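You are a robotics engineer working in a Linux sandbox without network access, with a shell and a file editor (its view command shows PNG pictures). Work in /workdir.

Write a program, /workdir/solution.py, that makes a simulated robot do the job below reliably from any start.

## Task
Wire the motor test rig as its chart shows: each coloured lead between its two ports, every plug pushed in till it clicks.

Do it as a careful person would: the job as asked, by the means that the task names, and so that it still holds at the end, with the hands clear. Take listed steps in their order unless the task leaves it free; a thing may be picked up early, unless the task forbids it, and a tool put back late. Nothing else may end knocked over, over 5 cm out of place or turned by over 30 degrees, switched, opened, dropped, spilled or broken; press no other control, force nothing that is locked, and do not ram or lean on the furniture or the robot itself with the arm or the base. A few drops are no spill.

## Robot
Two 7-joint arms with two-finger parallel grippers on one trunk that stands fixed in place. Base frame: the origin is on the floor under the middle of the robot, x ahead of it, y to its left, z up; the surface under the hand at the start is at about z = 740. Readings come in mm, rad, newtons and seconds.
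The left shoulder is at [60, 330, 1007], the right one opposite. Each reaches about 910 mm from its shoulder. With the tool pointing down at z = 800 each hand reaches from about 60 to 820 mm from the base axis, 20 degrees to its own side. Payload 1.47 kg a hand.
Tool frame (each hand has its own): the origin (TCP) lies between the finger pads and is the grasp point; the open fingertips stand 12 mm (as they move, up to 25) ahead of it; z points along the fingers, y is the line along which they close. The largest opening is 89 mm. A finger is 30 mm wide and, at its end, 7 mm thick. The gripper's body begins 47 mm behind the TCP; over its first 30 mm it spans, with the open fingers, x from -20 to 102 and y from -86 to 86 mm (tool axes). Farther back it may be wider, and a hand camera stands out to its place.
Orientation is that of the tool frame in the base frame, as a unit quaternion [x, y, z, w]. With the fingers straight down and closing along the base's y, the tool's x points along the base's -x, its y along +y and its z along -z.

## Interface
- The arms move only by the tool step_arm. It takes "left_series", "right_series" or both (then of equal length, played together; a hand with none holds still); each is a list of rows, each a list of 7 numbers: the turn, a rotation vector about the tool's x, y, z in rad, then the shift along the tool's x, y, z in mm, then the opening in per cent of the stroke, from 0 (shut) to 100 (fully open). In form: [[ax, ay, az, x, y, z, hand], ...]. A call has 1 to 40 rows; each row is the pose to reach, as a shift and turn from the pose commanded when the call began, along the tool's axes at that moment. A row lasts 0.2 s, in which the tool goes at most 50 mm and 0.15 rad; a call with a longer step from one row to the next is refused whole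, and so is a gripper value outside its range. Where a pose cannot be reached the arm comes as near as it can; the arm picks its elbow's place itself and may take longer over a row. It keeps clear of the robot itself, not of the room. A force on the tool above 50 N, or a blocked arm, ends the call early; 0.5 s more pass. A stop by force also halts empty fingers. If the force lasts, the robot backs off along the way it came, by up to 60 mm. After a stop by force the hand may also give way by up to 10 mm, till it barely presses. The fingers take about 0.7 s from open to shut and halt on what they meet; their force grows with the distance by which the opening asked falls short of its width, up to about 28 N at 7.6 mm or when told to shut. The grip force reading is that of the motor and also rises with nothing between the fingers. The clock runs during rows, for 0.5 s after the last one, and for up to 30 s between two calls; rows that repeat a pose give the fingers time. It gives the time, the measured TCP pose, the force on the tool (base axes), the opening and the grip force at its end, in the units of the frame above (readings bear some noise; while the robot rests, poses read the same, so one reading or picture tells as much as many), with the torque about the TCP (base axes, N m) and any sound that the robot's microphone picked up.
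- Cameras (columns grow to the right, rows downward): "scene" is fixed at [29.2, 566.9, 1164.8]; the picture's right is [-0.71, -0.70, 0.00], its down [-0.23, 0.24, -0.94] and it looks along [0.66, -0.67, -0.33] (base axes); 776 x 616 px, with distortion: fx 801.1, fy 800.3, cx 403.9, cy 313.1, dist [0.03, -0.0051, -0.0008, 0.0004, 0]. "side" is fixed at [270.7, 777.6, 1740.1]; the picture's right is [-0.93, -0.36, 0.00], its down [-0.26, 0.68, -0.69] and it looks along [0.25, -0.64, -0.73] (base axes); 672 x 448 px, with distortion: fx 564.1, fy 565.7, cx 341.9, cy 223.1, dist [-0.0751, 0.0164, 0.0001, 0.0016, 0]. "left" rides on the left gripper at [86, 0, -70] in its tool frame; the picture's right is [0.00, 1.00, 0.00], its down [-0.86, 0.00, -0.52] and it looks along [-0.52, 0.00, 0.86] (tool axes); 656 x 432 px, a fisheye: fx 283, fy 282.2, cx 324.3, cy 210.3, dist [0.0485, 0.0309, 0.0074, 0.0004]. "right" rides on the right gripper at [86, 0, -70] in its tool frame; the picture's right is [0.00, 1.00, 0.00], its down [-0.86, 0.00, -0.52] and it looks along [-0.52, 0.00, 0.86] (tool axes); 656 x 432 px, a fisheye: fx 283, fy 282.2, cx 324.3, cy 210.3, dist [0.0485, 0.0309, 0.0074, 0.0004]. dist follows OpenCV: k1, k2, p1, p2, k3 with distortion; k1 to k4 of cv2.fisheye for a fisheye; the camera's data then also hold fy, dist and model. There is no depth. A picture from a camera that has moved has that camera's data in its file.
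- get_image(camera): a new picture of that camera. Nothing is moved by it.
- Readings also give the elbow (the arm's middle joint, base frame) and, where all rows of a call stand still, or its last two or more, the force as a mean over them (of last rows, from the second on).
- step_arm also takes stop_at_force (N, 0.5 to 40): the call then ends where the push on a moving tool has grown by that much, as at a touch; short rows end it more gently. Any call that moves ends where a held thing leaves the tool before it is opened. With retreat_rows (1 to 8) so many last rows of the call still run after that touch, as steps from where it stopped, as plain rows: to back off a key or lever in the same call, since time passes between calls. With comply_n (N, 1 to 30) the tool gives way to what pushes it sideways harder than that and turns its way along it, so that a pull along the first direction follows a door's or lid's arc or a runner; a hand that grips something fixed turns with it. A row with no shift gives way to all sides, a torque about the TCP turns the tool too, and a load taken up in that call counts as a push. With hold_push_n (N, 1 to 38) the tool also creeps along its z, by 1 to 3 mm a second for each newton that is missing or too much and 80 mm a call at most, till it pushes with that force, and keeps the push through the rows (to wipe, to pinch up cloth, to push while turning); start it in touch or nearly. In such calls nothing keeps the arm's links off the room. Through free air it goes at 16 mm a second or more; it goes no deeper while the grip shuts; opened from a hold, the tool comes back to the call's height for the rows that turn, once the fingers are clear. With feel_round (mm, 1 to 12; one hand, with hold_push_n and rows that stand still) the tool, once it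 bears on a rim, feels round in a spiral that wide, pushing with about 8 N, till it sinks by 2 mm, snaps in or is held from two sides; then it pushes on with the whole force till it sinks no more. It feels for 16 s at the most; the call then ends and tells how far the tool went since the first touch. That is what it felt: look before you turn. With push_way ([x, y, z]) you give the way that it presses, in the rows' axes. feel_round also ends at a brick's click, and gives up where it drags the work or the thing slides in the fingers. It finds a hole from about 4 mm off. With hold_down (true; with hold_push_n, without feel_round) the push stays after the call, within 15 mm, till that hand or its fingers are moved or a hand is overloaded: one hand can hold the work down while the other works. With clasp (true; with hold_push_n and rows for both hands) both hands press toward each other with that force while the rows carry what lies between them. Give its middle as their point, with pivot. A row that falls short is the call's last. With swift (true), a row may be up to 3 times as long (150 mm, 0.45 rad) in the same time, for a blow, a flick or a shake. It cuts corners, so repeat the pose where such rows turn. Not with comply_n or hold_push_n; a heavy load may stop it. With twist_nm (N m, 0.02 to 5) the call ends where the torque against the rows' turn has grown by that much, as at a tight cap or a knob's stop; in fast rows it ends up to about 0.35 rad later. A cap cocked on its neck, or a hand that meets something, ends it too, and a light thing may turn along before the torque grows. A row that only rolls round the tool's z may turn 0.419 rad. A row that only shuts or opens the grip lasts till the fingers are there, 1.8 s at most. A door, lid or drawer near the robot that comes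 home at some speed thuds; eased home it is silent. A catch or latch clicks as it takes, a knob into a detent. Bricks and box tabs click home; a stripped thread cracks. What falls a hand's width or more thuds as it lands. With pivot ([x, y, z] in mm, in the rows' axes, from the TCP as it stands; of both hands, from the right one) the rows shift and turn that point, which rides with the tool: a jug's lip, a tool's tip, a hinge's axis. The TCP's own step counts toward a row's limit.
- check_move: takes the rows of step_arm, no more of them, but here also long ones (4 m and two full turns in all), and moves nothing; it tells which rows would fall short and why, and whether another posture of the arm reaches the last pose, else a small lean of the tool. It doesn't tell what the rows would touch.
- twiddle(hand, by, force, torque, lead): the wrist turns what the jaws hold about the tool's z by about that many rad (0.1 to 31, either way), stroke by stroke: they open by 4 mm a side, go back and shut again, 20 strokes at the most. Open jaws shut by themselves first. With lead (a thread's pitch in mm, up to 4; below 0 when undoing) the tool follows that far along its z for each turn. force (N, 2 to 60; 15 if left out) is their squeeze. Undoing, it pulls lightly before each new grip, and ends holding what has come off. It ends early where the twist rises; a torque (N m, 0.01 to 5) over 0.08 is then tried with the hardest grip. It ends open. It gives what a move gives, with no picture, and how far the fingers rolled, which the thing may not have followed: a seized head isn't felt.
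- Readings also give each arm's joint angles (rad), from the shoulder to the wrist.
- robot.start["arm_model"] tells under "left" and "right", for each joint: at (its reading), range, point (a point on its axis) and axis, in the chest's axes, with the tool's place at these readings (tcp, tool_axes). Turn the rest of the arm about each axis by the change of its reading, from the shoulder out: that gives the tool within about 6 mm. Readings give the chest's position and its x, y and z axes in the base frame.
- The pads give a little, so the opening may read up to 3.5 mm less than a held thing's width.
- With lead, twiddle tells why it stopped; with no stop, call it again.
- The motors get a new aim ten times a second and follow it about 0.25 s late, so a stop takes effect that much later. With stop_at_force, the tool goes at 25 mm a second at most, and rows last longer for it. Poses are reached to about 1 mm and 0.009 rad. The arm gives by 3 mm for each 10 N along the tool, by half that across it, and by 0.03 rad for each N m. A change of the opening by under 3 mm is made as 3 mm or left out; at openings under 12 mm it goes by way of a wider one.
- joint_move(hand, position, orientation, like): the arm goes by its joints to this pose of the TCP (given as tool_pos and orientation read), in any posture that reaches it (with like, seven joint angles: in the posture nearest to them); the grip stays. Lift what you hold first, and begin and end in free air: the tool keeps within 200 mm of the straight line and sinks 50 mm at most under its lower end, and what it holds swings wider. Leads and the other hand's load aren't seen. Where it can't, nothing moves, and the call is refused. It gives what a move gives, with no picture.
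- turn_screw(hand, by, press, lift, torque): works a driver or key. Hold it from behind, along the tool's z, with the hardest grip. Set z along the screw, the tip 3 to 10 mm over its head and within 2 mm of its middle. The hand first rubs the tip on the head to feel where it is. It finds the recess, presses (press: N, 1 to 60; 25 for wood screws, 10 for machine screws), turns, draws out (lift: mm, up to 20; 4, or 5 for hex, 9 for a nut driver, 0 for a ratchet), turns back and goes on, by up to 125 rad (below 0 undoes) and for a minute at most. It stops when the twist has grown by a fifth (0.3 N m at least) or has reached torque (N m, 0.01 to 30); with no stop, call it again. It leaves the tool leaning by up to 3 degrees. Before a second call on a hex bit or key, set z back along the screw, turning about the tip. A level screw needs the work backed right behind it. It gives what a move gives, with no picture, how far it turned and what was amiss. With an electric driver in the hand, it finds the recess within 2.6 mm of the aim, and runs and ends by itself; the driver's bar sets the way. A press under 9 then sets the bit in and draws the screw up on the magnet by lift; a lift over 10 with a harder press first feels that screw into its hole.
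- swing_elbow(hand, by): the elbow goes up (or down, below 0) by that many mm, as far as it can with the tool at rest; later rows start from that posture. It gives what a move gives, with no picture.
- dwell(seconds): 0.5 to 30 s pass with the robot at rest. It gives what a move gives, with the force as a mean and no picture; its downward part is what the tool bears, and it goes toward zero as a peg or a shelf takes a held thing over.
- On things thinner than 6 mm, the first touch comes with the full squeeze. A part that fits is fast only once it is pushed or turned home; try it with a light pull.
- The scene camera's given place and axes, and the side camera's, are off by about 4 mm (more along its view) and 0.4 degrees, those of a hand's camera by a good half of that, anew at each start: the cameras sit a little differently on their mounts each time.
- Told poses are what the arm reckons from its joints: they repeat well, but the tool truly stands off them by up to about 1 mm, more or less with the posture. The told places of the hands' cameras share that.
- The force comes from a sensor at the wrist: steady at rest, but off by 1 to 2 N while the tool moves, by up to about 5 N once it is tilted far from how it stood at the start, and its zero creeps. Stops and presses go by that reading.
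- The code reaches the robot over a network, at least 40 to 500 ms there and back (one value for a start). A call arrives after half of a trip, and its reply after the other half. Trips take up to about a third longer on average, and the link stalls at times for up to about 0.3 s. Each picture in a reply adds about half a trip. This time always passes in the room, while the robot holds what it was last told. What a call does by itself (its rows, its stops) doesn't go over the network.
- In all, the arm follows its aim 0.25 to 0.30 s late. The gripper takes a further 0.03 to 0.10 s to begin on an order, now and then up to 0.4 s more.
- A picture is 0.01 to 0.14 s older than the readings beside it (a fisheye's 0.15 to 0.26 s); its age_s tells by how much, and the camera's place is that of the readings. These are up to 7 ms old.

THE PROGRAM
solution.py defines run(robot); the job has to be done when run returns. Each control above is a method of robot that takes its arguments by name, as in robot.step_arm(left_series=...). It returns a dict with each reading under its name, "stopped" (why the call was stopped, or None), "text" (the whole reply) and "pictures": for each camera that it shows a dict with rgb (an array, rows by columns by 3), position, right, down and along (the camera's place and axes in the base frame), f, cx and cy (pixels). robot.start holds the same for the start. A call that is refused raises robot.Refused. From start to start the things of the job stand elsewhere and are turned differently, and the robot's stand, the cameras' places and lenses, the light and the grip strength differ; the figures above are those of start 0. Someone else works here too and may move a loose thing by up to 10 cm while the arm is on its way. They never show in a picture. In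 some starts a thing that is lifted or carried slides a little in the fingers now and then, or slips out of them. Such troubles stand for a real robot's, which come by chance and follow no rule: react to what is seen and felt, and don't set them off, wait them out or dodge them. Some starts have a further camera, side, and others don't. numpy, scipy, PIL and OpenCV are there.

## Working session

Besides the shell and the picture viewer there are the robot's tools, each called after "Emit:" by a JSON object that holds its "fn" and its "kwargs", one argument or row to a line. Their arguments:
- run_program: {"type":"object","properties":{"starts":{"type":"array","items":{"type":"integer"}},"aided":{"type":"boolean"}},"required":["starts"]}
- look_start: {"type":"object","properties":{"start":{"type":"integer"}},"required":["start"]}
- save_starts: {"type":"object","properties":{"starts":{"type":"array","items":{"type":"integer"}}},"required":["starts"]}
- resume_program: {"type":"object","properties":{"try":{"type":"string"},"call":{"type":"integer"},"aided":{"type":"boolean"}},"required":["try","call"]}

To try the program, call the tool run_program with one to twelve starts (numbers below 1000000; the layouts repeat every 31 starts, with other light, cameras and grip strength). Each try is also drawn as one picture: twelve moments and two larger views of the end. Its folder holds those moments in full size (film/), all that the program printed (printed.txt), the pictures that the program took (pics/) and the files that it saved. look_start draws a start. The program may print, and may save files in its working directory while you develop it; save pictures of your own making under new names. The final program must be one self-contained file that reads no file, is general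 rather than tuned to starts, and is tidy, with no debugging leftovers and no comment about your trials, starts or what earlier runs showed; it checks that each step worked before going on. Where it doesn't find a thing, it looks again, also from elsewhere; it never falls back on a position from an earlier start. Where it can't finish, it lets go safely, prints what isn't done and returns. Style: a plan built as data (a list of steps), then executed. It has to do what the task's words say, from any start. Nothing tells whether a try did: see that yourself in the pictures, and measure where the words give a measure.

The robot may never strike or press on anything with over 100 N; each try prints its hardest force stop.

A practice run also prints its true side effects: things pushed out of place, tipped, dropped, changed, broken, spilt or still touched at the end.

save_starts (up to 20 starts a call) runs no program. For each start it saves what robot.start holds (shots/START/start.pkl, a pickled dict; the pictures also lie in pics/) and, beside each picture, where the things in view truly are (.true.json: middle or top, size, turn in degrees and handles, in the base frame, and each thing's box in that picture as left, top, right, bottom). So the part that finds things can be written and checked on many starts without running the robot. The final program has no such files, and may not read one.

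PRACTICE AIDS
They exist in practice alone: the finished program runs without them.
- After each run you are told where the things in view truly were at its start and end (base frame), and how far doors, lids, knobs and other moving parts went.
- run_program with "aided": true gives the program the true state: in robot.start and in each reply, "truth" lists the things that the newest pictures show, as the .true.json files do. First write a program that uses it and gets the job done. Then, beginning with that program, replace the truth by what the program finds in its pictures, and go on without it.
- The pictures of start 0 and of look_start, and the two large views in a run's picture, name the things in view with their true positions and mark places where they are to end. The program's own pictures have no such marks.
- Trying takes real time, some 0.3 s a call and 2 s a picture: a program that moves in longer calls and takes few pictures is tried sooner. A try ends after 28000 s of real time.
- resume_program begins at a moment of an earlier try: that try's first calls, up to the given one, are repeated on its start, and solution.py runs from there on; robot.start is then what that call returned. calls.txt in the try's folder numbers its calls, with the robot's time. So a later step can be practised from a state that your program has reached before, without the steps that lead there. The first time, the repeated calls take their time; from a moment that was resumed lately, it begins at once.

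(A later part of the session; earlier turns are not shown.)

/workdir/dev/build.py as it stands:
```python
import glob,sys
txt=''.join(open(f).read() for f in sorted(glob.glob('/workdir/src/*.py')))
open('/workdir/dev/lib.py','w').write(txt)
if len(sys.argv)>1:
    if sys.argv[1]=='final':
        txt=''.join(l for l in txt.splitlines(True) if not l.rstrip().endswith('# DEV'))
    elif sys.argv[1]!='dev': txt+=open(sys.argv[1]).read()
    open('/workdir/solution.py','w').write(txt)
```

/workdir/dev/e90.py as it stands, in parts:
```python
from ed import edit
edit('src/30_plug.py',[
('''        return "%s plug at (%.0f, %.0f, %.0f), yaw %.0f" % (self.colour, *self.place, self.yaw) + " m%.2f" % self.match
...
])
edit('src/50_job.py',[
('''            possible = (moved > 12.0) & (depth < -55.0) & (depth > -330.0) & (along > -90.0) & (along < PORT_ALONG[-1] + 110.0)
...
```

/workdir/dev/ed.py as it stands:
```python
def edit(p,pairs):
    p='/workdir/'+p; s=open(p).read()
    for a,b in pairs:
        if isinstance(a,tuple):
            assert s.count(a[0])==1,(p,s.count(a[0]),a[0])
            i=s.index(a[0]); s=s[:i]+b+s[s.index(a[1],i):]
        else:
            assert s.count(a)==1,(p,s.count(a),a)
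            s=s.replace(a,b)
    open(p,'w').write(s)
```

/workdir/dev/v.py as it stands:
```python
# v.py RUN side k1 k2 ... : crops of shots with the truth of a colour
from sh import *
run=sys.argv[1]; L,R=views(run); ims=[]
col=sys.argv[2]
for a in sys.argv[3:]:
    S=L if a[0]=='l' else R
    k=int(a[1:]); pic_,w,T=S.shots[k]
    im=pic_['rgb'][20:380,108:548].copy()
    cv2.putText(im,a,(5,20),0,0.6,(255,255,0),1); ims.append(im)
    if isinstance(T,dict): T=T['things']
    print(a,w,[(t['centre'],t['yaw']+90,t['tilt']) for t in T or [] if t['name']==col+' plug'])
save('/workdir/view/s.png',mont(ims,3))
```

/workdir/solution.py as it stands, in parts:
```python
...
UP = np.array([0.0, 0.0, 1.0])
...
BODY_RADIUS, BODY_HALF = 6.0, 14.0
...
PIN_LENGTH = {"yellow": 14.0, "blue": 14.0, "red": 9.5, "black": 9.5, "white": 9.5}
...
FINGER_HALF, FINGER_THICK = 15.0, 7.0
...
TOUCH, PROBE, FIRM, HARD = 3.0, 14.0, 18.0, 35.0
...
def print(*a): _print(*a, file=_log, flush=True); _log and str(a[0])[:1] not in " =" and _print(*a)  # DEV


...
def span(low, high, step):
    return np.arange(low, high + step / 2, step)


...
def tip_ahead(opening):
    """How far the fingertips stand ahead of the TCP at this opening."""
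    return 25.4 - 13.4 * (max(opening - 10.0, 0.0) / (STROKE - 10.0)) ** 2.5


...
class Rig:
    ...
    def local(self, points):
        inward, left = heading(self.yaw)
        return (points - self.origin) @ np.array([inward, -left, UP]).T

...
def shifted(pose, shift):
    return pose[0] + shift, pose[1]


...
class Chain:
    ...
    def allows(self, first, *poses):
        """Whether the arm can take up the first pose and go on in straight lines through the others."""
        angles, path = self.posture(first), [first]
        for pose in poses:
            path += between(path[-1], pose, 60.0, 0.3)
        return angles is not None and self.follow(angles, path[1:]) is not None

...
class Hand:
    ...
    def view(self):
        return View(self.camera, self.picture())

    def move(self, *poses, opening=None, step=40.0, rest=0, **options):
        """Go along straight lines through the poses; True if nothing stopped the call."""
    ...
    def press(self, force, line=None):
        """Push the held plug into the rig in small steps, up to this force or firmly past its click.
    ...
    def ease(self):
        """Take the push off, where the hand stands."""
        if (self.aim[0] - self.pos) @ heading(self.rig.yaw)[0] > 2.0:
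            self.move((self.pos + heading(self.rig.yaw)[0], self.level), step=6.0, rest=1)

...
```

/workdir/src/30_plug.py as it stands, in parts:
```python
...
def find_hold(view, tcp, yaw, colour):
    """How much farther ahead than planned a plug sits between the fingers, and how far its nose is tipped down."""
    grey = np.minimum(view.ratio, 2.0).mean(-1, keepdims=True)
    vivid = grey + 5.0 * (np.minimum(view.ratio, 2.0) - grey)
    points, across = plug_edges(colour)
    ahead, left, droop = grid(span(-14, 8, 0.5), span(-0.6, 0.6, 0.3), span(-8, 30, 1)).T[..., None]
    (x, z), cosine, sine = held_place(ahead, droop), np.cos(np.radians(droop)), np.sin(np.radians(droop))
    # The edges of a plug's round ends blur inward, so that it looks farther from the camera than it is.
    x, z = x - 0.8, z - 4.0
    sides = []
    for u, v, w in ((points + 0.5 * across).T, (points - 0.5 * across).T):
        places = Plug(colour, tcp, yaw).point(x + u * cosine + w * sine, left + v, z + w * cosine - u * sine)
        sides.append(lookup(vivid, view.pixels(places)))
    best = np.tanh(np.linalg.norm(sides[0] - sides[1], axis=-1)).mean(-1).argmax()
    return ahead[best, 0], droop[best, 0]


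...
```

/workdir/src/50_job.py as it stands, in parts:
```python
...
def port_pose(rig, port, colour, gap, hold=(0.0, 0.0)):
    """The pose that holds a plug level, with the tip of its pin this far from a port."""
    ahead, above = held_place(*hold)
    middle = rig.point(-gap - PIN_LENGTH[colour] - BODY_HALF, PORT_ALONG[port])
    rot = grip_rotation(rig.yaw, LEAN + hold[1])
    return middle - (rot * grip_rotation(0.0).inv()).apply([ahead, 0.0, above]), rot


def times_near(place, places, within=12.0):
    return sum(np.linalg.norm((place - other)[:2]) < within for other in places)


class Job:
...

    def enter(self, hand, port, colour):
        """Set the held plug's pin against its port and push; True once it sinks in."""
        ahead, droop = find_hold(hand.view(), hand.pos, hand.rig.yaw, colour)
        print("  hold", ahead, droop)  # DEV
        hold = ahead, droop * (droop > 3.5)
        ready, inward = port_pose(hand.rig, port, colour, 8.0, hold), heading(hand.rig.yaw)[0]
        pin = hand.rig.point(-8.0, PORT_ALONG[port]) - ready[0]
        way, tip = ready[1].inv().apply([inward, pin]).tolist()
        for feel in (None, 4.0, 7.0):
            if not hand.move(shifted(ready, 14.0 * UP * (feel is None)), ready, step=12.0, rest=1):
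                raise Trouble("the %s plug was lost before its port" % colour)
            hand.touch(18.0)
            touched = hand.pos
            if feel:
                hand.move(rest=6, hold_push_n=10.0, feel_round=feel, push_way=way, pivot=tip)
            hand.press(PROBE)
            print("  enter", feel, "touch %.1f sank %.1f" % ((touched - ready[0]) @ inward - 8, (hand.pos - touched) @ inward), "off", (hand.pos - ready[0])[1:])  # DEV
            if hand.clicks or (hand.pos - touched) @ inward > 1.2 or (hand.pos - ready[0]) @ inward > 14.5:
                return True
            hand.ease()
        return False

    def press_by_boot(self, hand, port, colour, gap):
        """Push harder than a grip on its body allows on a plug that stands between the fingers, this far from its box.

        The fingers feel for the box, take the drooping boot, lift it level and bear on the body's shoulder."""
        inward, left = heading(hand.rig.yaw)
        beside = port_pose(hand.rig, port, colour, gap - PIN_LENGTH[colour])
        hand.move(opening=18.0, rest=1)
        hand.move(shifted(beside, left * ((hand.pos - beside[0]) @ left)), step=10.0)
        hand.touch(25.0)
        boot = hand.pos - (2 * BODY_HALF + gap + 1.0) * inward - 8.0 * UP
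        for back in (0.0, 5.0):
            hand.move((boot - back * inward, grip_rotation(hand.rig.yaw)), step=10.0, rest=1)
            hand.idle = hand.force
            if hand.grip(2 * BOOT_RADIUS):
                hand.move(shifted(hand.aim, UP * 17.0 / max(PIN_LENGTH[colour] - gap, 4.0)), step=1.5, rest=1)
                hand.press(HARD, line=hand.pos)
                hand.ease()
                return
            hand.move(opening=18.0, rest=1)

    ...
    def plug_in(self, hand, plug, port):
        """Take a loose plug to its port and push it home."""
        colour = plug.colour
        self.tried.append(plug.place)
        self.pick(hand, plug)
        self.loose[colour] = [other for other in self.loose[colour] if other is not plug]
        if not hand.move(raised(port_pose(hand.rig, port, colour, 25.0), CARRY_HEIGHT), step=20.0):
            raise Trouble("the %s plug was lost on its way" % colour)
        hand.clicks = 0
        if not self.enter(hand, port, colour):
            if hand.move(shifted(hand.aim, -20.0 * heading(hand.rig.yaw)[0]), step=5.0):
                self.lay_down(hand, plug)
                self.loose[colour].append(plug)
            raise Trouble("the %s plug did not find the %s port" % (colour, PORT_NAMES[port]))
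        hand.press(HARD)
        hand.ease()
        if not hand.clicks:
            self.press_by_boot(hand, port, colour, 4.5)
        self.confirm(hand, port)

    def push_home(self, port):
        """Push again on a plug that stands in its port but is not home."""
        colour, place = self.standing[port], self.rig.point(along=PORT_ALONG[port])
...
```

```bash
cd /workdir/dev && cat > e91.py <<'EOF'
from ed import edit
edit('src/50_job.py',[
('''def times_near(''','''def finger_gap(rig, pose):
    """How far the leading corner of the shut fingers stays from the fronts of the boxes."""
    return -rig.local(pose[0] + pose[1].apply([FINGER_HALF, 0.0, tip_ahead(2 * BODY_RADIUS)]))[0]


def times_near('''),
('''    def enter(self, hand, port, colour):
        """Set the held plug's pin against its port and push; True once it sinks in."""
        ahead, droop = find_hold(hand.view(), hand.pos, hand.rig.yaw, colour)
        print("  hold", ahead, droop)  # DEV
        hold = ahead, droop * (droop > 3.5)
''','''    def enter(self, hand, port, colour, hold):
        """Set the held plug's pin against its port and push; True once it sinks in."""
'''),
('''                hand.move(shifted(hand.aim, UP * 17.0 / max(PIN_LENGTH[colour] - gap, 4.0)), step=1.5, rest=1)
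''','''                if not hand.clicks:
                    hand.move(shifted(hand.aim, UP * 17.0 / max(PIN_LENGTH[colour] - gap, 4.0)), step=1.5, rest=1)
'''),
('''        """Push harder than a grip on its body allows on a plug that stands between the fingers, this far from its box.
''','''        """Push a plug that stands between the fingers, this far from its box, farther than a grip on its body allows.
'''),
('''        hand.clicks = 0
        if not self.enter(hand, port, colour):
''','''        hold = find_hold(hand.view(), hand.pos, hand.rig.yaw, colour)
        print("  hold", *hold)  # DEV
        hand.clicks = 0
        if not self.enter(hand, port, colour, hold):
'''),
('''        hand.press(HARD)
        hand.ease()
        if not hand.clicks:
            self.press_by_boot(hand, port, colour, 4.5)
''','''        hand.press(HARD)
        home = port_pose(hand.rig, port, colour, -PIN_LENGTH[colour], hold)
        cramped = min(finger_gap(hand.rig, home), finger_gap(hand.rig, (hand.pos, hand.rot))) < 2.5
        print("  fingers %.1f %.1f" % (finger_gap(hand.rig, home), finger_gap(hand.rig, (hand.pos, hand.rot))), cramped)  # DEV
        hand.ease()
        if cramped or not hand.clicks:
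            self.press_by_boot(hand, port, colour, 2.0 if hand.clicks else 4.5)
'''),
])
edit('src/30_plug.py',[
('''    return ahead[best, 0], droop[best, 0]
''','''    return ahead[best, 0], droop[best, 0] if droop[best, 0] > 3.5 else 0.0
'''),
('span(-8, 30, 1)).T[..., None]','span(-8, 36, 1)).T[..., None]'),
])
EOF
python e91.py && cat > inject2.py <<'EOF'


_gap, _count = finger_gap, [0]
def finger_gap(rig, pose):
    return _gap(rig, pose) - 10.0
EOF
python build.py /workdir/dev/inject2.py; grep -n "def port_pose" -A8 ../solution.py
```

```text
897:def port_pose(rig, port, colour, gap, hold=(0.0, 0.0)):
898-    """The pose that holds a plug level, with the tip of its pin this far from a port."""
899-    ahead, above = held_place(*hold)
900-    middle = rig.point(-gap - PIN_LENGTH[colour] - BODY_HALF, PORT_ALONG[port])
901-    rot = grip_rotation(rig.yaw, LEAN + hold[1])
902-    return middle - (rot * grip_rotation(0.0).inv()).apply([ahead, 0.0, above]), rot
903-
904-
905-def finger_gap(rig, pose):
```

Emit:
{"fn": "run_program", "kwargs": {
  "starts": [247,34],
  "aided": true
}}

```text
start 247: the program ran to its end; ended at 1640 s after 1017 calls; force stops 0; side effects: none; picture: runs/030_start247/film.png
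truly, at the start (base frame, mm): yellow lead middle [532.0, 11.0, 744.0]; yellow plug middle [644.0, 50.0, 746.0], turned -86.0 degrees; yellow plug middle [636.0, -9.0, 746.0], turned -81.0 degrees; red lead middle [516.0, 156.0, 743.0]; red plug middle [625.0, 169.0, 746.0], turned -98.0 degrees; red plug middle [617.0, 113.0, 746.0], turned -98.0 degrees; black lead middle [467.0, -122.0, 743.0]; black plug middle [576.0, -137.0, 746.0], turned -113.0 degrees; black plug middle [554.0, -189.0, 746.0], turned -113.0 degrees; blue lead middle [445.0, -298.0, 743.0]; blue plug middle [548.0, -255.0, 746.0], turned -82.0 degrees; blue plug middle [555.0, -310.0, 746.0], turned -82.0 degrees; white lead middle [529.0, -56.0, 744.0]; white plug middle [634.0, -37.0, 746.0], turned -96.0 degrees; white plug middle [634.0, -94.0, 746.0], turned -96.0 degrees; saddle middle [512.0, 365.0, 769.0], turned -90.0 degrees
truly, at the end (base frame, mm): yellow lead middle [617.0, 70.0, 778.0]; yellow plug middle [693.0, 155.0, 778.0], turned -89.0 degrees; yellow plug middle [693.0, 88.0, 778.0], turned 89.0 degrees; red lead middle [599.0, 6.0, 762.0]; red plug middle [690.0, -58.0, 777.0], turned -89.0 degrees; red plug middle [691.0, 45.0, 778.0], turned -90.0 degrees; black lead middle [601.0, -93.0, 754.0]; black plug middle [691.0, 2.0, 778.0], turned -90.0 degrees; black plug middle [690.0, -161.0, 778.0], turned -89.0 degrees; blue lead middle [587.0, -236.0, 759.0]; blue plug middle [693.0, -205.0, 778.0], turned -90.0 degrees; blue plug middle [693.0, -262.0, 778.0], turned -90.0 degrees; white lead middle [604.0, -194.0, 762.0]; white plug middle [691.0, -102.0, 778.0], turned -90.0 degrees; white plug middle [690.0, -306.0, 778.0], turned -89.0 degrees; saddle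 middle [512.0, 365.0, 769.0], turned -90.0 degrees
Trying again: the fingers met something beside the yellow plug at (572, 98) y-6 m0.71
Trying again: the fingers met something beside the yellow plug at (491, 74) y-16 m0.73
Trying again: the fingers met something beside the yellow plug at (458, 84) y-9 m0.72
Trying again: the fingers met something beside the yellow plug at (518, 169) y-34 m0.71
Trying again: the yellow plug did not stay in the speed controller STOP port
Trying again: there is no way to draw the yellow plug at (692, 94) y132 m0.00 free
Trying again: there is no way to draw the yellow plug at (692, 94) y132 m0.00 free
wire yellow: the yellow lead is not in yet
Trying again: something is in the way of the white cord
Trying again: something is in the way of the white cord
Trying again: something is in the way of the white cord
Trying again: something is in the way of the white cord
Trying again: something is in the way of the white cord
Trying again: something is in the way of the white cord
Trying again: something is in the way of the white cord
wire white: the white lead is not in yet
Trying again: there is no way to draw the red plug at (620, 109) y166 m0.46 free
Trying again: the fingers met something beside the red plug at (381, 148) y-0 m0.78
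Trying again: the fingers did not close on the red cord
Trying again: the yellow plug did not find the speed controller STOP port
Trying again: the yellow plug did not click into the speed controller STOP port
Trying again: the yellow plug did not stay in the speed controller STOP port
Trying again: the fingers did not close on the white cord
Trying again: the fingers did not close on the white cord
All five leads are plugged in as the chart shows.

start 34: the program ran to its end; ended at 718 s after 448 calls; force stops 0; side effects: none; picture: runs/030_start34/film.png
truly, at the start (base frame, mm): yellow lead middle [528.0, 129.0, 743.0]; yellow plug middle [639.0, 111.0, 746.0], turned -114.0 degrees; yellow plug middle [616.0, 60.0, 746.0], turned -114.0 degrees; red lead middle [536.0, 273.0, 743.0]; red plug middle [644.0, 252.0, 746.0], turned -116.0 degrees; red plug middle [620.0, 202.0, 746.0], turned -116.0 degrees; black lead middle [531.0, -174.0, 743.0]; black plug middle [615.0, -104.0, 746.0], turned -65.0 degrees; black plug middle [639.0, -155.0, 746.0], turned -65.0 degrees; blue lead middle [485.0, -300.0, 743.0]; blue plug middle [585.0, -248.0, 746.0], turned -77.0 degrees; blue plug middle [597.0, -303.0, 746.0], turned -77.0 degrees; white lead middle [494.0, -73.0, 743.0]; white plug middle [575.0, 1.0, 746.0], turned -63.0 degrees; white plug middle [601.0, -49.0, 746.0], turned -63.0 degrees; saddle middle [512.0, 415.0, 769.0], turned -90.0 degrees
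truly, at the end (base frame, mm): yellow lead middle [587.0, 167.0, 760.0]; yellow plug middle [693.0, 205.0, 778.0], turned -90.0 degrees; yellow plug middle [693.0, 138.0, 778.0], turned -90.0 degrees; red lead middle [588.0, 41.0, 761.0]; red plug middle [691.0, 95.0, 778.0], turned -90.0 degrees; red plug middle [691.0, -8.0, 778.0], turned -90.0 degrees; black lead middle [622.0, -80.0, 771.0]; black plug middle [690.0, 51.0, 778.0], turned -87.0 degrees; black plug middle [690.0, -111.0, 778.0], turned -88.0 degrees; blue lead middle [587.0, -181.0, 759.0]; blue plug middle [693.0, -155.0, 778.0], turned -90.0 degrees; blue plug middle [693.0, -212.0, 778.0], turned -90.0 degrees; white lead middle [605.0, -141.0, 767.0]; white plug middle [691.0, -52.0, 778.0], turned -90.0 degrees; white plug middle [691.0, -255.0, 778.0], turned -91.0 degrees; saddle middle [512.0, 415.0, 769.0], turned -90.0 degrees
All five leads are plugged in as the chart shows.
```

```bash
cd /workdir; python dev/build.py dev; grep -nE "^(  enter|  hold|  tug|Trying|== |  port|  next|  fingers|wire|  harm|  \()" runs/030_start247/log.txt | cut -c1-150
```

```text
3:== find_rig []
4:== survey ['left']
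12:== survey ['right']
20:== study []
38:  harm yellow red False 0 1.2
39:  harm yellow white True 0 0.0
40:  harm red yellow False 0 1.0
41:  harm red white False 0 0.5
42:  harm black yellow False 0 1.0
43:  harm white yellow True 0 0.0
44:  harm white black False 0 2.0
45:  harm white blue False 0 1.1
46:  harm blue black False 0 0.7
47:  ('yellow', 'black', 'blue', 'white', 'red')
48:== wire ['yellow']
52:  next yellow plug at (644, 52) y4 m0.71 r30 l5 port 0 
61:  hold -2.5 0.0
72:  enter None touch 4.9 sank 9.0 off [-0.2  0. ]
73:  fingers -5.7 -5.4 True
90:  port 0 yellow plug at (692, 156) y-0 m0.74 gap -0.3 side -0.4
94:  next yellow plug at (641, -13) y-4 m0.69 r10 l9 port 1 
95:  tug at 40 open 21 move [-100.  -10.] gap 30 pass 40 cost -15 to yellow plug at (542, -9) y2 m0.00
109:  next yellow plug at (546, -18) y-23 m0.72 r10 l10 port 1 
110:  tug at 16 open 20 move [50.  0.] gap 30 pass 40 cost -65 to yellow plug at (596, -18) y-23 m0.00
124:  next yellow plug at (601, -8) y-13 m0.70 r10 l11 port 1 
125:  tug at 40 open 21 move [-30. 100.] gap 28 pass 40 cost 60 to yellow plug at (536, 50) y-60 m0.00
139:  next yellow plug at (571, 99) y-7 m0.70 r10 l12 port 1 
142:  next yellow plug at (572, 98) y-6 m0.71 r10 l13 port 1 
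148:Trying again: the fingers met something beside the yellow plug at (572, 98) y-6 m0.71
154:  next yellow plug at (571, 99) y-6 m0.72 r10 l14 port 1 
155:  tug at 16 open 15 move [-90. -30.] gap 28 pass 40 cost -6 to yellow plug at (481, 69) y-6 m0.00
169:  next yellow plug at (491, 74) y-16 m0.73 r10 l15 port 1 
175:Trying again: the fingers met something beside the yellow plug at (491, 74) y-16 m0.73
181:  next yellow plug at (492, 73) y-15 m0.74 r10 l16 port 1 
182:  tug at 16 open 20 move [-90.  10.] gap 30 pass 40 cost -24 to yellow plug at (402, 83) y-15 m0.00
197:  next yellow plug at (458, 84) y-10 m0.56 r10 l17 port 1 
200:  next yellow plug at (458, 84) y-9 m0.72 r10 l18 port 1 
206:Trying again: the fingers met something beside the yellow plug at (458, 84) y-9 m0.72
212:  next yellow plug at (455, 86) y-6 m0.74 r10 l19 port 1 
213:  tug at 144 open 14 move [ 60. 120.] gap 1 pass 40 cost 808 to yellow plug at (461, 132) y-105 m0.00
227:  next yellow plug at (518, 169) y-35 m0.72 r10 l20 port 1 
230:  next yellow plug at (518, 169) y-34 m0.71 r10 l21 port 1 
236:Trying again: the fingers met something beside the yellow plug at (518, 169) y-34 m0.71
242:  next yellow plug at (518, 169) y-34 m0.73 r10 l22 port 1 
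243:  tug at 88 open 21 move [  60. -150.] gap 20 pass 40 cost 525 to yellow plug at (532, 162) y-12 m0.00
257:  next yellow plug at (557, 74) y43 m0.70 r10 l23 port 1 
260:  next yellow plug at (556, 74) y44 m0.66 r10 l24 port 1 
269:  hold -5.5 19.0
280:  enter None touch -1.7 sank 12.1 off [-0.5 -5.3]
287:  fingers -9.7 -8.1 True
302:  port 1 yellow plug at (692, 106) y40 m0.31 gap -0.5 side -17.0
304:  port 1 yellow plug at (690, 103) y39 m0.37 gap 2.1 side -14.2
306:Trying again: the yellow plug did not stay in the speed controller STOP port
353:  next yellow plug at (692, 94) y132 m0.41 r7 l37 port 1 unable
356:  next yellow plug at (692, 94) y132 m0.00 r7 l38 port 1 unable
357:Trying again: there is no way to draw the yellow plug at (692, 94) y132 m0.00 free
360:  next yellow plug at (692, 94) y132 m0.00 r7 l39 port 1 unable
361:Trying again: there is no way to draw the yellow plug at (692, 94) y132 m0.00 free
362:wire yellow: the yellow lead is not in yet
363:== wire ['black']
367:  next black plug at (578, -137) y-23 m0.80 r30 r12 port 3 
376:  hold -0.5 0.0
384:  enter None touch 1.6 sank 3.1 off [0.1 0.7]
388:  fingers -3.7 -3.6 True
405:  port 3 black plug at (695, 3) y-1 m0.66 gap -2.6 side -0.9
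409:  next black plug at (559, -188) y-63 m0.79 r30 r16 port 6 
418:  hold 2.0 0.0
429:  enter None touch -0.0 sank 10.1 off [ 0.  -0.1]
430:  fingers -1.2 -1.7 True
446:  port 6 black plug at (695, -160) y-1 m0.61 gap -3.1 side -1.3
448:== wire ['blue']
451:  next blue plug at (547, -254) y8 m0.69 r30 r20 port 7 
460:  hold -0.5 0.0
469:  enter None touch 3.4 sank 6.2 off [ 0.  -0.1]
473:  fingers -3.7 -3.6 True
489:  port 7 blue plug at (692, -205) y0 m0.72 gap -0.1 side -0.7
493:  next blue plug at (562, -317) y-48 m0.69 r30 r24 port 8 
502:  hold 1.0 0.0
514:  enter None touch 4.0 sank 10.8 off [ 0.2 -0.4]
515:  fingers -2.2 -2.9 True
531:  port 8 blue plug at (692, -262) y1 m0.70 gap -0.3 side -0.6
533:== wire ['white']
536:  next white plug at (578, 84) y-127 m0.47 r10 r28 port 9 unable
540:  next white plug at (578, 80) y-135 m0.77 r12 l40 port 9 unable
541:  tug at 8 open 14 move [ 10. -30.] gap 28 pass 16 cost 798 to white plug at (588, 50) y-135 m0.00
547:Trying again: something is in the way of the white cord
553:  next white plug at (577, 81) y-130 m0.76 r12 l41 port 9 unable
554:  tug at 8 open 16 move [-20. -40.] gap 36 pass 20 cost 1090 to white plug at (557, 41) y-130 m0.00
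560:Trying again: something is in the way of the white cord
566:  next white plug at (577, 80) y-130 m0.75 r12 l42 port 9 unable
567:  tug at 32 open 17 move [-130. -140.] gap 40 pass 12 cost 1318 to white plug at (496, -20) y-115 m0.00
573:Trying again: something is in the way of the white cord
579:  next white plug at (576, 77) y-131 m0.75 r16 l43 port 9 unable
580:  tug at 72 open 13 move [-260. -180.] gap 40 pass 10 cost 1218 to white plug at (457, -22) y44 m0.00
586:Trying again: something is in the way of the white cord
592:  next white plug at (575, 77) y-132 m0.76 r20 l44 port 9 unable
593:  tug at 64 open 15 move [-260. -180.] gap 40 pass 9 cost 1429 to white plug at (444, -18) y34 m0.00
599:Trying again: something is in the way of the white cord
605:  next white plug at (576, 78) y-130 m0.76 r20 l45 port 9 unable
606:  tug at 24 open 17 move [-130. -170.] gap 40 pass 15 cost 1539 to white plug at (481, -57) y-109 m0.00
612:Trying again: something is in the way of the white cord
618:  next white plug at (576, 77) y-129 m0.75 r20 l46 port 9 unable
619:  tug at 8 open 14 move [-90. -40.] gap 39 pass 14 cost 1534 to white plug at (486, 37) y-129 m0.00
625:Trying again: something is in the way of the white cord
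629:wire white: the white lead is not in yet
630:== wire ['red']
634:  next red plug at (620, 109) y166 m0.46 r10 r29 port 4 unable
635:Trying again: there is no way to draw the red plug at (620, 109) y166 m0.46 free
639:  next red plug at (620, 110) y-13 m0.52 r10 l47 port 4 
640:  tug at 88 open 20 move [-160.   20.] gap 35 pass 16 cost 37 to red plug at (461, 134) y-8 m0.00
654:  next red plug at (461, 131) y-6 m0.61 r10 l48 port 4 
655:  tug at 32 open 20 move [-80.  20.] gap 30 pass 36 cost -37 to red plug at (380, 144) y-12 m0.00
669:  next red plug at (381, 148) y-0 m0.78 r10 l49 port 4 
675:Trying again: the fingers met something beside the red plug at (381, 148) y-0 m0.78
681:  next red plug at (382, 148) y-0 m0.77 r10 l50 port 4 
682:  tug at 16 open 14 move [50. 90.] gap 27 pass 34 cost 43 to red plug at (432, 238) y-0 m0.00
696:  next red plug at (506, 167) y-11 m0.67 r12 l51 port 4 
705:  hold 1.5 0.0
715:  enter None touch 2.2 sank 7.9 off [-0.5  0.2]
716:  fingers -1.7 -2.2 True
733:  port 4 red plug at (692, -56) y1 m0.73 gap -0.9 side -0.8
737:  next red plug at (512, 137) y118 m0.78 r10 l55 port 2 
738:  tug at 208 open 17 move [-20. -30.] gap 6 pass 30 cost 452 to red plug at (517, 126) y116 m0.00
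746:Trying again: the fingers did not close on the red cord
752:  next red plug at (512, 137) y117 m0.78 r10 l56 port 2 
753:  tug at 8 open 13 move [-50.   0.] gap 31 pass 26 cost 757 to red plug at (462, 137) y117 m0.00
767:  next red plug at (474, 127) y132 m0.78 r30 l57 port 2 
776:  hold 0.0 8.0
784:  enter None touch 0.3 sank 3.9 off [-0.5  0.4]
788:  fingers -3.5 -2.9 True
805:  port 2 red plug at (692, 46) y1 m0.74 gap -0.6 side -0.2
807:== inspect []
809:  port 0 yellow plug at (692, 156) y-0 m0.72 gap -0.5 side 0.0
811:  port 2 red plug at (693, 45) y0 m0.65 gap -1.3 side 0.8
812:  port 4 red plug at (692, -58) y-1 m0.74 gap -1.0 side 0.3
815:  port 3 black plug at (694, 3) y0 m0.65 gap -1.7 side -1.3
817:  port 8 blue plug at (692, -261) y1 m0.71 gap -0.3 side -1.3
818:  port 6 black plug at (695, -161) y-0 m0.62 gap -3.2 side -0.6
819:  port 7 blue plug at (692, -204) y0 m0.71 gap -0.1 side -1.1
820:== wire ['yellow']
824:  next yellow plug at (632, 125) y77 m0.62 r30 l63 port 1 
827:  next yellow plug at (633, 126) y72 m0.69 r30 l64 port 1 
836:  hold -2.0 0.0
843:  enter None touch -0.5 sank 0.3 off [-0.1 -0.3]
850:  enter 4.0 touch -0.3 sank 0.3 off [-0.  -2.2]
856:  enter 7.0 touch 0.0 sank -0.0 off [5.4 3.7]
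864:Trying again: the yellow plug did not find the speed controller STOP port
867:  next yellow plug at (635, 125) y72 m0.68 r30 l67 port 1 
876:  hold 0.0 0.0
882:  enter None touch 0.3 sank 0.1 off [0.3 0.1]
888:  enter 4.0 touch 0.2 sank 4.9 off [-0.6 -6.8]
900:  fingers -3.2 -9.4 True
915:  port 1 yellow plug at (680, 88) y2 m0.62 gap 11.4 side 0.9
917:Trying again: the yellow plug did not click into the speed controller STOP port
919:  port 1 yellow plug at (681, 88) y2 m0.62 gap 11.2 side 0.8
936:  port 1 yellow plug at (672, 100) y44 m0.42 gap 19.3 side -11.3
938:  port 1 yellow plug at (669, 96) y43 m0.39 gap 23.1 side -7.4
940:Trying again: the yellow plug did not stay in the speed controller STOP port
943:  next yellow plug at (669, 100) y45 m0.70 r30 l74 port 1 unable
944:  tug at 8 open 21 move [-180.   30.] gap 27 pass 18 cost 32 to yellow plug at (489, 130) y45 m0.00
958:  next yellow plug at (488, 114) y9 m0.72 r26 l75 port 1 
967:  hold -0.5 0.0
976:  enter None touch 3.0 sank 6.3 off [-0.6  0.1]
980:  fingers -3.7 -4.4 True
997:  port 1 yellow plug at (692, 89) y1 m0.72 gap -0.5 side -0.3
999:== wire ['white']
1002:  next white plug at (510, 43) y-40 m0.71 r30 l79 port 9 unable
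1006:  next white plug at (510, 43) y-39 m0.75 r30 r32 port 9 
1015:  hold 0.0 0.0
1025:  enter None touch 3.4 sank 6.3 off [ 0.2 -0.2]
1026:  fingers -3.2 -3.3 True
1042:  port 9 white plug at (692, -304) y-2 m0.73 gap -0.2 side -1.9
1051:  next white plug at (582, -2) y160 m0.75 r10 l80 port 5 unable
1055:  next white plug at (582, -1) y161 m0.73 r10 r38 port 5 
1056:  tug at 112 open 21 move [-10. -60.] gap 2 pass 17 cost 501 to white plug at (595, -14) y128 m0.00
1064:Trying again: the fingers did not close on the white cord
1070:  next white plug at (577, 3) y159 m0.72 r10 r39 port 5 
1071:  tug at 128 open 20 move [ 10. -60.] gap 0 pass 12 cost 561 to white plug at (594, -16) y124 m0.00
1085:  next white plug at (636, -18) y106 m0.56 r10 r40 port 5 unable
1088:  next white plug at (634, -17) y100 m0.60 r10 r41 port 5 
1089:  tug at 64 open 22 move [  0. -70.] gap 10 pass 14 cost 350 to white plug at (639, -79) y92 m0.00
1103:  next white plug at (641, -104) y94 m0.77 r30 r42 port 5 unable
1104:  tug at 96 open 16 move [-60.  10.] gap 21 pass 28 cost 469 to white plug at (634, -117) y58 m0.00
1112:Trying again: the fingers did not close on the white cord
1118:  next white plug at (641, -101) y92 m0.77 r30 r43 port 5 unable
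1119:  tug at 112 open 18 move [-40. -20.] gap 22 pass 18 cost 454 to white plug at (636, -115) y66 m0.00
1133:  next white plug at (619, -121) y72 m0.72 r30 r44 port 5 
1142:  hold -1.5 7.0
1150:  enter None touch -0.8 sank 4.4 off [ 0.2 -0.1]
1155:  fingers -4.9 -4.5 True
1172:  port 5 white plug at (693, -101) y0 m0.76 gap -0.7 side -1.2
1174:== inspect []
1177:  port 0 yellow plug at (692, 155) y1 m0.71 gap -0.5 side 0.6
1178:  port 1 yellow plug at (692, 88) y0 m0.72 gap -0.6 side 0.3
1180:  port 2 red plug at (692, 46) y1 m0.70 gap -0.8 side -0.6
1181:  port 4 red plug at (692, -57) y0 m0.74 gap -0.5 side -0.7
1184:  port 3 black plug at (694, 3) y1 m0.57 gap -1.8 side -1.0
1185:  port 5 white plug at (692, -100) y0 m0.79 gap 0.3 side -2.0
1187:  port 8 blue plug at (693, -262) y1 m0.71 gap -0.9 side -0.6
1188:  port 6 black plug at (696, -162) y1 m0.55 gap -4.0 side 0.2
1189:  port 7 blue plug at (692, -205) y0 m0.70 gap -0.6 side -0.4
1191:  port 9 white plug at (691, -306) y1 m0.71 gap 0.3 side -0.6
1192:== withdraw []
```

View /workdir/runs/030_start247/film.png

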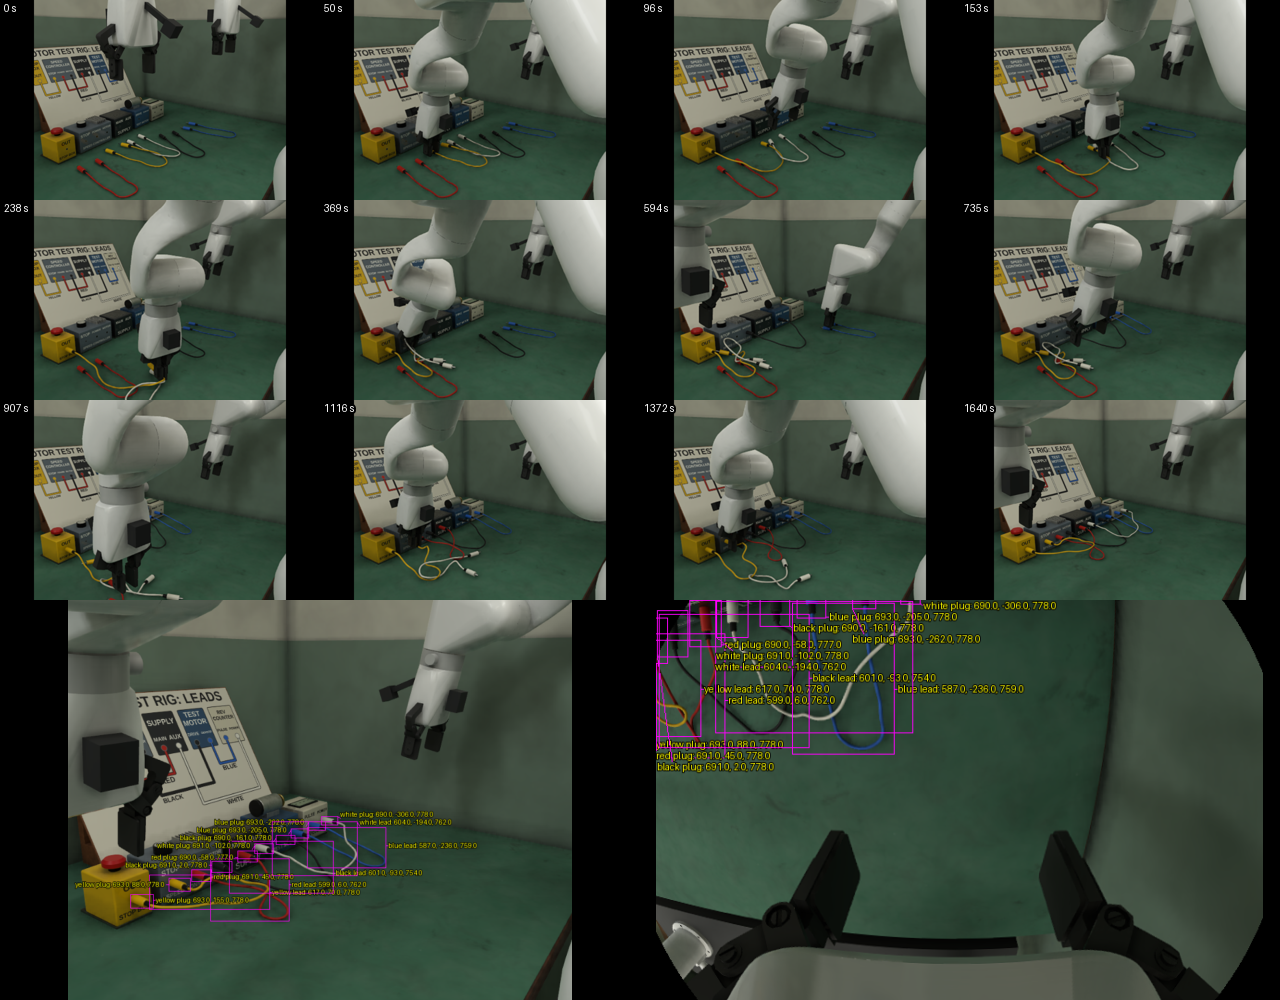

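```bash
cd /workdir/dev; python v.py 030_start247 yellow l5 l8 l9 l10 l11 l12 l14 l15 l17
```

```text
l5 88.7 [([644.0, 50.0, 746.0], 4.0, 90), ([636.0, -9.0, 746.0], 9.0, 88)]
l8 88.7 [([693.0, 155.0, 778.0], 0.0, 90), ([642.0, -14.0, 747.0], -5.0, 88)]
l9 88.7 [([693.0, 155.0, 778.0], 0.0, 90), ([642.0, -14.0, 747.0], -5.0, 88)]
l10 88.7 [([693.0, 155.0, 778.0], 0.0, 90), ([546.0, -19.0, 747.0], -25.0, 86)]
l11 88.7 [([693.0, 155.0, 778.0], 0.0, 90), ([602.0, -9.0, 747.0], -14.0, 88)]
l12 88.7 [([693.0, 155.0, 778.0], 0.0, 90), ([572.0, 98.0, 747.0], -8.0, 87)]
l14 88.7 [([693.0, 155.0, 778.0], 0.0, 90), ([572.0, 98.0, 747.0], -7.0, 87)]
l15 88.7 [([693.0, 155.0, 778.0], 0.0, 90), ([491.0, 72.0, 747.0], -18.0, 86)]
l17 88.7 [([693.0, 155.0, 778.0], 0.0, 90), ([457.0, 84.0, 749.0], -36.0, 74)]
```

View /workdir/view/s.png

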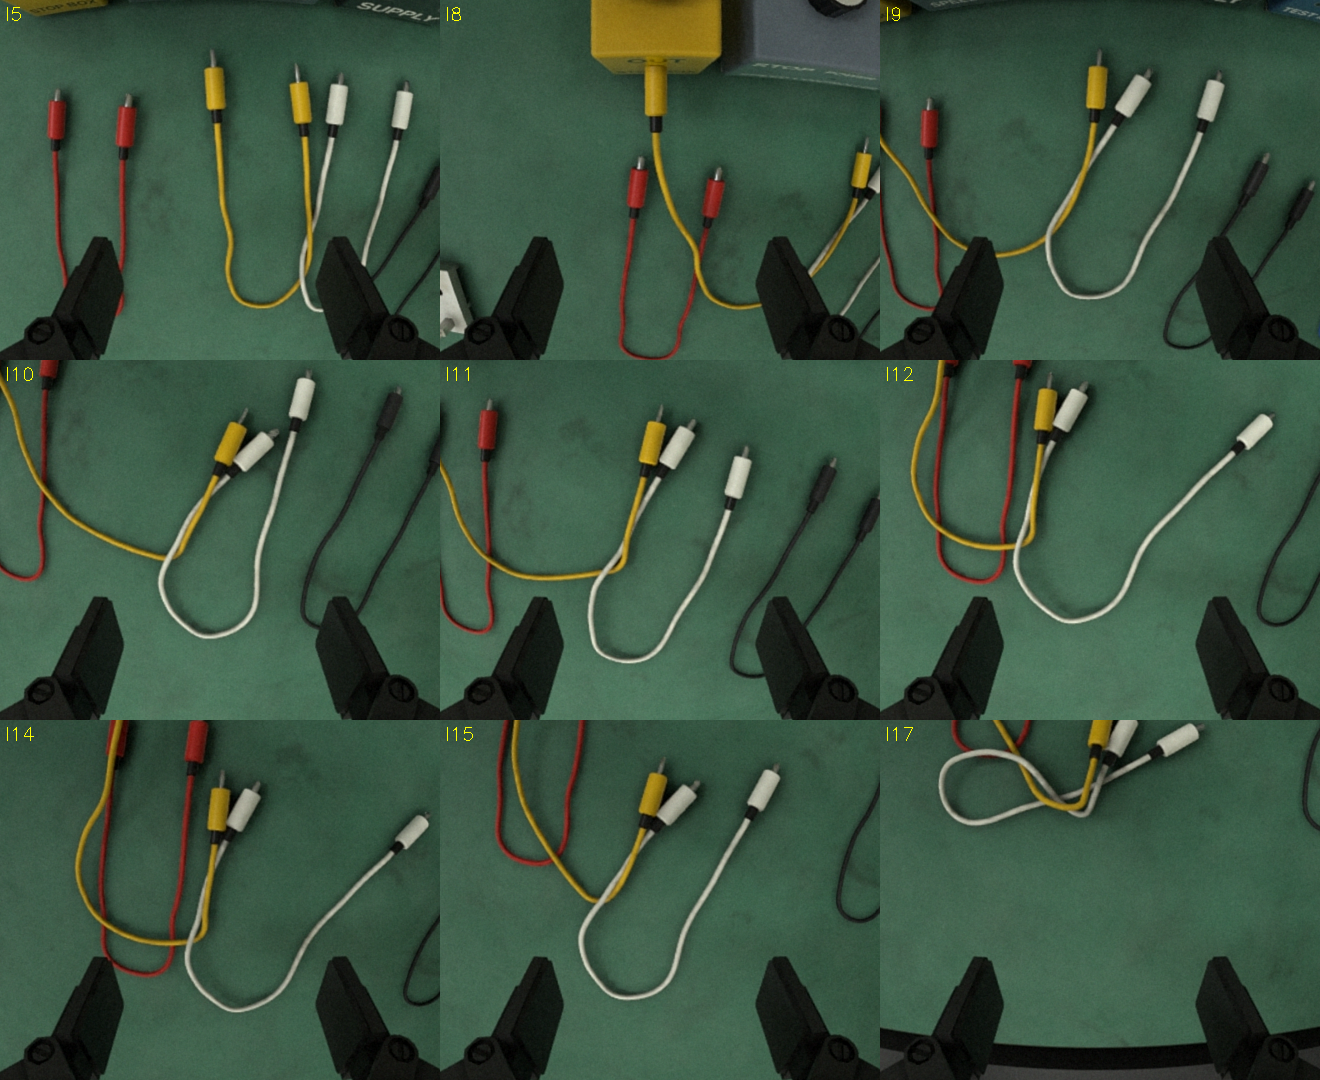

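```bash
cd /workdir/dev; python v.py 030_start247 yellow l24 l25 l26 l40 l43 l64 l65 l66 l69; sed -n 541,548p ../runs/030_start247/log.txt | cut -c1-200;  sed -n 836,890p ../runs/030_start247/log.txt | cut -c1-200
```

```text
l24 88.4 [([693.0, 155.0, 778.0], 0.0, 90), ([557.0, 74.0, 746.0], 42.0, 90)]
l25 12.4 [([693.0, 155.0, 778.0], 0.0, 90), ([559.0, 75.0, 752.0], 189.0, 111)]
l26 12.4 [([693.0, 155.0, 778.0], 0.0, 90), ([656.0, 89.0, 820.0], 145.0, 112)]
l40 88.4 [([693.0, 155.0, 778.0], 0.0, 90), ([693.0, 108.0, 751.0], 153.0, 107)]
l43 88.7 [([693.0, 155.0, 778.0], 0.0, 90), ([693.0, 108.0, 750.0], 136.0, 105)]
l64 88.7 [([693.0, 155.0, 778.0], 0.0, 90), ([633.0, 127.0, 749.0], 132.0, 101)]
l65 12.4 [([693.0, 155.0, 778.0], 0.0, 90), ([633.0, 126.0, 749.0], 131.0, 103)]
l66 12.4 [([693.0, 155.0, 778.0], 0.0, 90), ([653.0, 89.0, 821.0], 60.0, 103)]
l69 12.1 [([693.0, 155.0, 778.0], 0.0, 90), ([654.0, 89.0, 819.0], 89.0, 101)]
  tug at 8 open 14 move [ 10. -30.] gap 28 pass 16 cost 798 to white plug at (588, 50) y-135 m0.00
    t709 l [600.1 103.2 850. ] y50 w88.4 F[ 0.4 -1.2 -0.7] q[-0.   1.3] gap999  
    t711 l [599.5 103.3 829.9] y50 w12.4 F[ 0.  -0.4 -0.8] q[-0.   1.3] gap999  
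    t712 l [600.2 103.2 782.8] y50 w12.1 F[-0.1 -0.7  2.1] q[-0.   1.3] gap999  
    t714 l [600.5 103.4 782. ] y50 w14.8 F[ 0.7 -0.7  2.5] q[-0.   1.3] gap999  
    t715 l [600.7 103.  781.8] y50 w14.8 F[-0.5 -0.7  2. ] q[-0.   1.3] gap999  the force on the tool changed by as much as was asked; the commanded pose now lies on the 
Trying again: something is in the way of the white cord
    t717 l [600.  103.7 780.9] y50 w20.0 F[ 0.  -0.9 -0.6] q[-0.   1.3] gap999  
  hold -2.0 0.0
    t1106 l [659.4  89.3 799.2] y-0 w12.4 F[ 0.5 -0.8 -0.4] q[0.2 0.6] gap999  
    t1109 l [667.2  88.6 799.5] y-0 w12.4 F[ 0.  -1.  -0.5] q[0.2 0.6] gap999  the force on the tool changed by as much as was asked; the commanded pose now lies on the 
    t1110 l [667.3  88.5 799.6] y-0 w12.4 F[-4.  -0.5  0.5] q[0.2 0.6] gap999  
    t1111 l [667.3  88.5 799.3] y-0 w12.4 F[-9.4 -0.1  0.7] q[0.2 0.6] gap999  
    t1112 l [667.3  88.7 799.3] y-0 w12.4 F[-13.2   0.2  -0.2] q[0.2 0.6] gap999  
    t1113 l [667.5  88.7 799.2] y-0 w12.4 F[-18.1   0.    0.7] q[0.2 0.6] gap999  
  enter None touch -0.5 sank 0.3 off [-0.1 -0.3]
    t1114 l [667.3  88.5 798.5] y-0 w12.4 F[-3.  -0.3  0.5] q[0.2 0.6] gap999  
    t1116 l [660.1  89.  799.7] y-0 w12.4 F[ 0.5 -0.9 -0.7] q[0.2 0.6] gap999  
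    t1118 l [667.4  88.9 799.6] y-0 w12.4 F[ 0.1 -1.  -0.4] q[0.2 0.6] gap999  the force on the tool changed by as much as was asked; the commanded pose now lies on the 
    t1136 l [667.8  88.6 797.7] y0 w12.4 F[-6.9  0.4 -1.8] q[0.2 0.6] gap999  {'the left tool went since the first touch': [0.3, 0.3, -0.4]}
    t1137 l [667.7  88.8 797.4] y-0 w12.4 F[-12.8   1.7   0.4] q[0.2 0.6] gap999  
    t1138 l [667.7  88.8 797.3] y-0 w12.4 F[-18.    1.9   0. ] q[0.2 0.6] gap999  
  enter 4.0 touch -0.3 sank 0.3 off [-0.  -2.2]
    t1139 l [667.7  88.7 797.4] y-0 w12.4 F[-11.4   1.9   0.2] q[0.2 0.6] gap999  
    t1140 l [664.6  88.8 803.2] y-0 w12.4 F[ 0.9 -0.7 -0.2] q[0.2 0.6] gap999  
    t1142 l [667.7  88.4 803.3] y-0 w12.4 F[ 0.  -1.  -0.3] q[0.2 0.6] gap999  the force on the tool changed by as much as was asked; the commanded pose now lies on the 
    t1160 l [667.8  94.5 803.6] y-1 w12.4 F[-8.9  0.1 -2.6] q[0.2 0.6] gap999  {'the left tool went since the first touch': [0.2, 6.6, 1.2]}
    t1161 l [667.7  94.2 803.2] y-0 w12.4 F[-13.3   1.2  -1. ] q[0.2 0.6] gap999  
  enter 7.0 touch 0.0 sank -0.0 off [5.4 3.7]
    t1162 l [667.7  94.2 803.1] y-0 w12.4 F[-11.8   1.3  -1.4] q[0.2 0.6] gap999  
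    t1164 l [654.2  94.  808.1] y-0 w12.4 F[ 0.5 -0.8 -0.4] q[0.2 0.6] gap999  
    t1168 l [630.1 114.4 787.7] y72 w12.4 F[ 0.6 -0.8 -0.6] q[-0.1  1.8] gap999  
    t1170 l [629.9 115.  767.6] y72 w12.4 F[ 0.3 -0.5 -0.3] q[-0.1  1.8] gap999  
    t1171 l [629.9 114.7 767.7] y72 w20.0 F[ 0.3 -0.9 -0.6] q[-0.1  1.8] gap999  
    t1173 l [625.1 115.2 848.9] y72 w20.0 F[ 0.5 -1.  -1. ] q[-0.1  1.8] gap999  
    t1175 l [625.  114.8 857.3] y72 w88.7 F[ 0.5 -1.2 -0.6] q[-0.1  1.8] gap999  
Trying again: the yellow plug did not find the speed controller STOP port
    t1177 l [560.9 110.1 849.4] y-0 w88.7 F[ 0.6 -0.5 -0.6] q[0.1 0.6] gap999  
  see ['yellow plug at (635, 125) y72 m0.68 r30'] unseen 0
  next yellow plug at (635, 125) y72 m0.68 r30 l67 port 1 
    t1180 l [631.5 113.5 850.5] y72 w88.7 F[ 0.3 -1.  -1.2] q[-0.   1.8] gap999  
    t1181 l [631.1 113.8 829.9] y72 w12.4 F[ 0.  -0.8 -0.9] q[-0.   1.8] gap999  
    t1183 l [631.  114.  783.2] y72 w12.4 F[ 0.9 -1.  -1. ] q[-0.   1.8] gap999  
    t1184 l [630.8 113.9 783.1] y72 w24.5 F[ 0.6 -0.9 -0.9] q[-0.   1.8] gap999  
    t1186 l [631.2 113.3 767.5] y72 w24.5 F[ 0.5 -0.9 -0.7] q[-0.   1.8] gap999  the force on the tool changed by as much as was asked; the commanded pose now lies on the 
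    t1188 l [631.3 113.4 767.5] y72 w12.1 F[ 0.7 -1.  -0.6] q[-0.   1.8] gap999  
    t1191 l [628.3 106.4 838.1] y72 w12.1 F[ 0.9 -1.1 -1.1] q[-0.   1.8] gap999  
    t1194 l [640.7  89.1 838.2] y-0 w12.1 F[ 0.4 -0.8 -0.3] q[0.2 0.6] gap999  
  hold 0.0 0.0
    t1196 l [657.6  88.8 799.9] y-0 w12.1 F[ 0.7 -1.1 -0.4] q[0.2 0.6] gap999  
    t1199 l [666.   89.  799.3] y-0 w12.1 F[ 0.5 -0.8 -0.2] q[0.2 0.6] gap999  the force on the tool changed by as much as was asked; the commanded pose now lies on the 
    t1200 l [666.   89.  799.4] y-0 w12.1 F[-4.5 -0.1  0.2] q[0.2 0.6] gap999  
    t1201 l [666.   89.1 799.3] y-0 w12.1 F[-9.8  0.4  1.1] q[0.2 0.6] gap999  
    t1202 l [666.1  89.1 799.6] y-0 w12.1 F[-14.3   0.3   0.9] q[0.2 0.6] gap999  
  enter None touch 0.3 sank 0.1 off [0.3 0.1]
    t1204 l [666.1  89.1 799.4] y-0 w12.1 F[-2.  -0.8 -0.3] q[0.2 0.6] gap999  
    t1205 l [657.6  88.4 799.7] y-0 w12.1 F[ 0.9 -0.9 -0.9] q[0.2 0.6] gap999  
    t1208 l [665.9  88.7 799.4] y-0 w12.1 F[-0.1 -1.1 -0.4] q[0.2 0.6] gap999  the force on the tool changed by as much as was asked; the commanded pose now lies on the 
    t1225 l [671.   88.3 793.1] y-0 w12.1 F[-10.1   0.9  -2.2] q[0.2 0.6] gap999  {'the left tool went since the first touch': [4.7, -0.1, -5.5]}
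    t1226 l [670.8  88.2 792.7] y-0 w12.1 F[-14.    1.2  -2.3] q[0.2 0.6] gap999  
  enter 4.0 touch 0.2 sank 4.9 off [-0.6 -6.8]
    t1228 l [671.2  88.2 792.7] y-0 w12.1 F[-18.9   2.3   0.2] q[0.2 0.6] gap999  
    t1229 l [671.2  88.4 792.7] y-0 w12.1 F[-21.4   1.1  -0.6] q[0.2 0.6] gap999  
```

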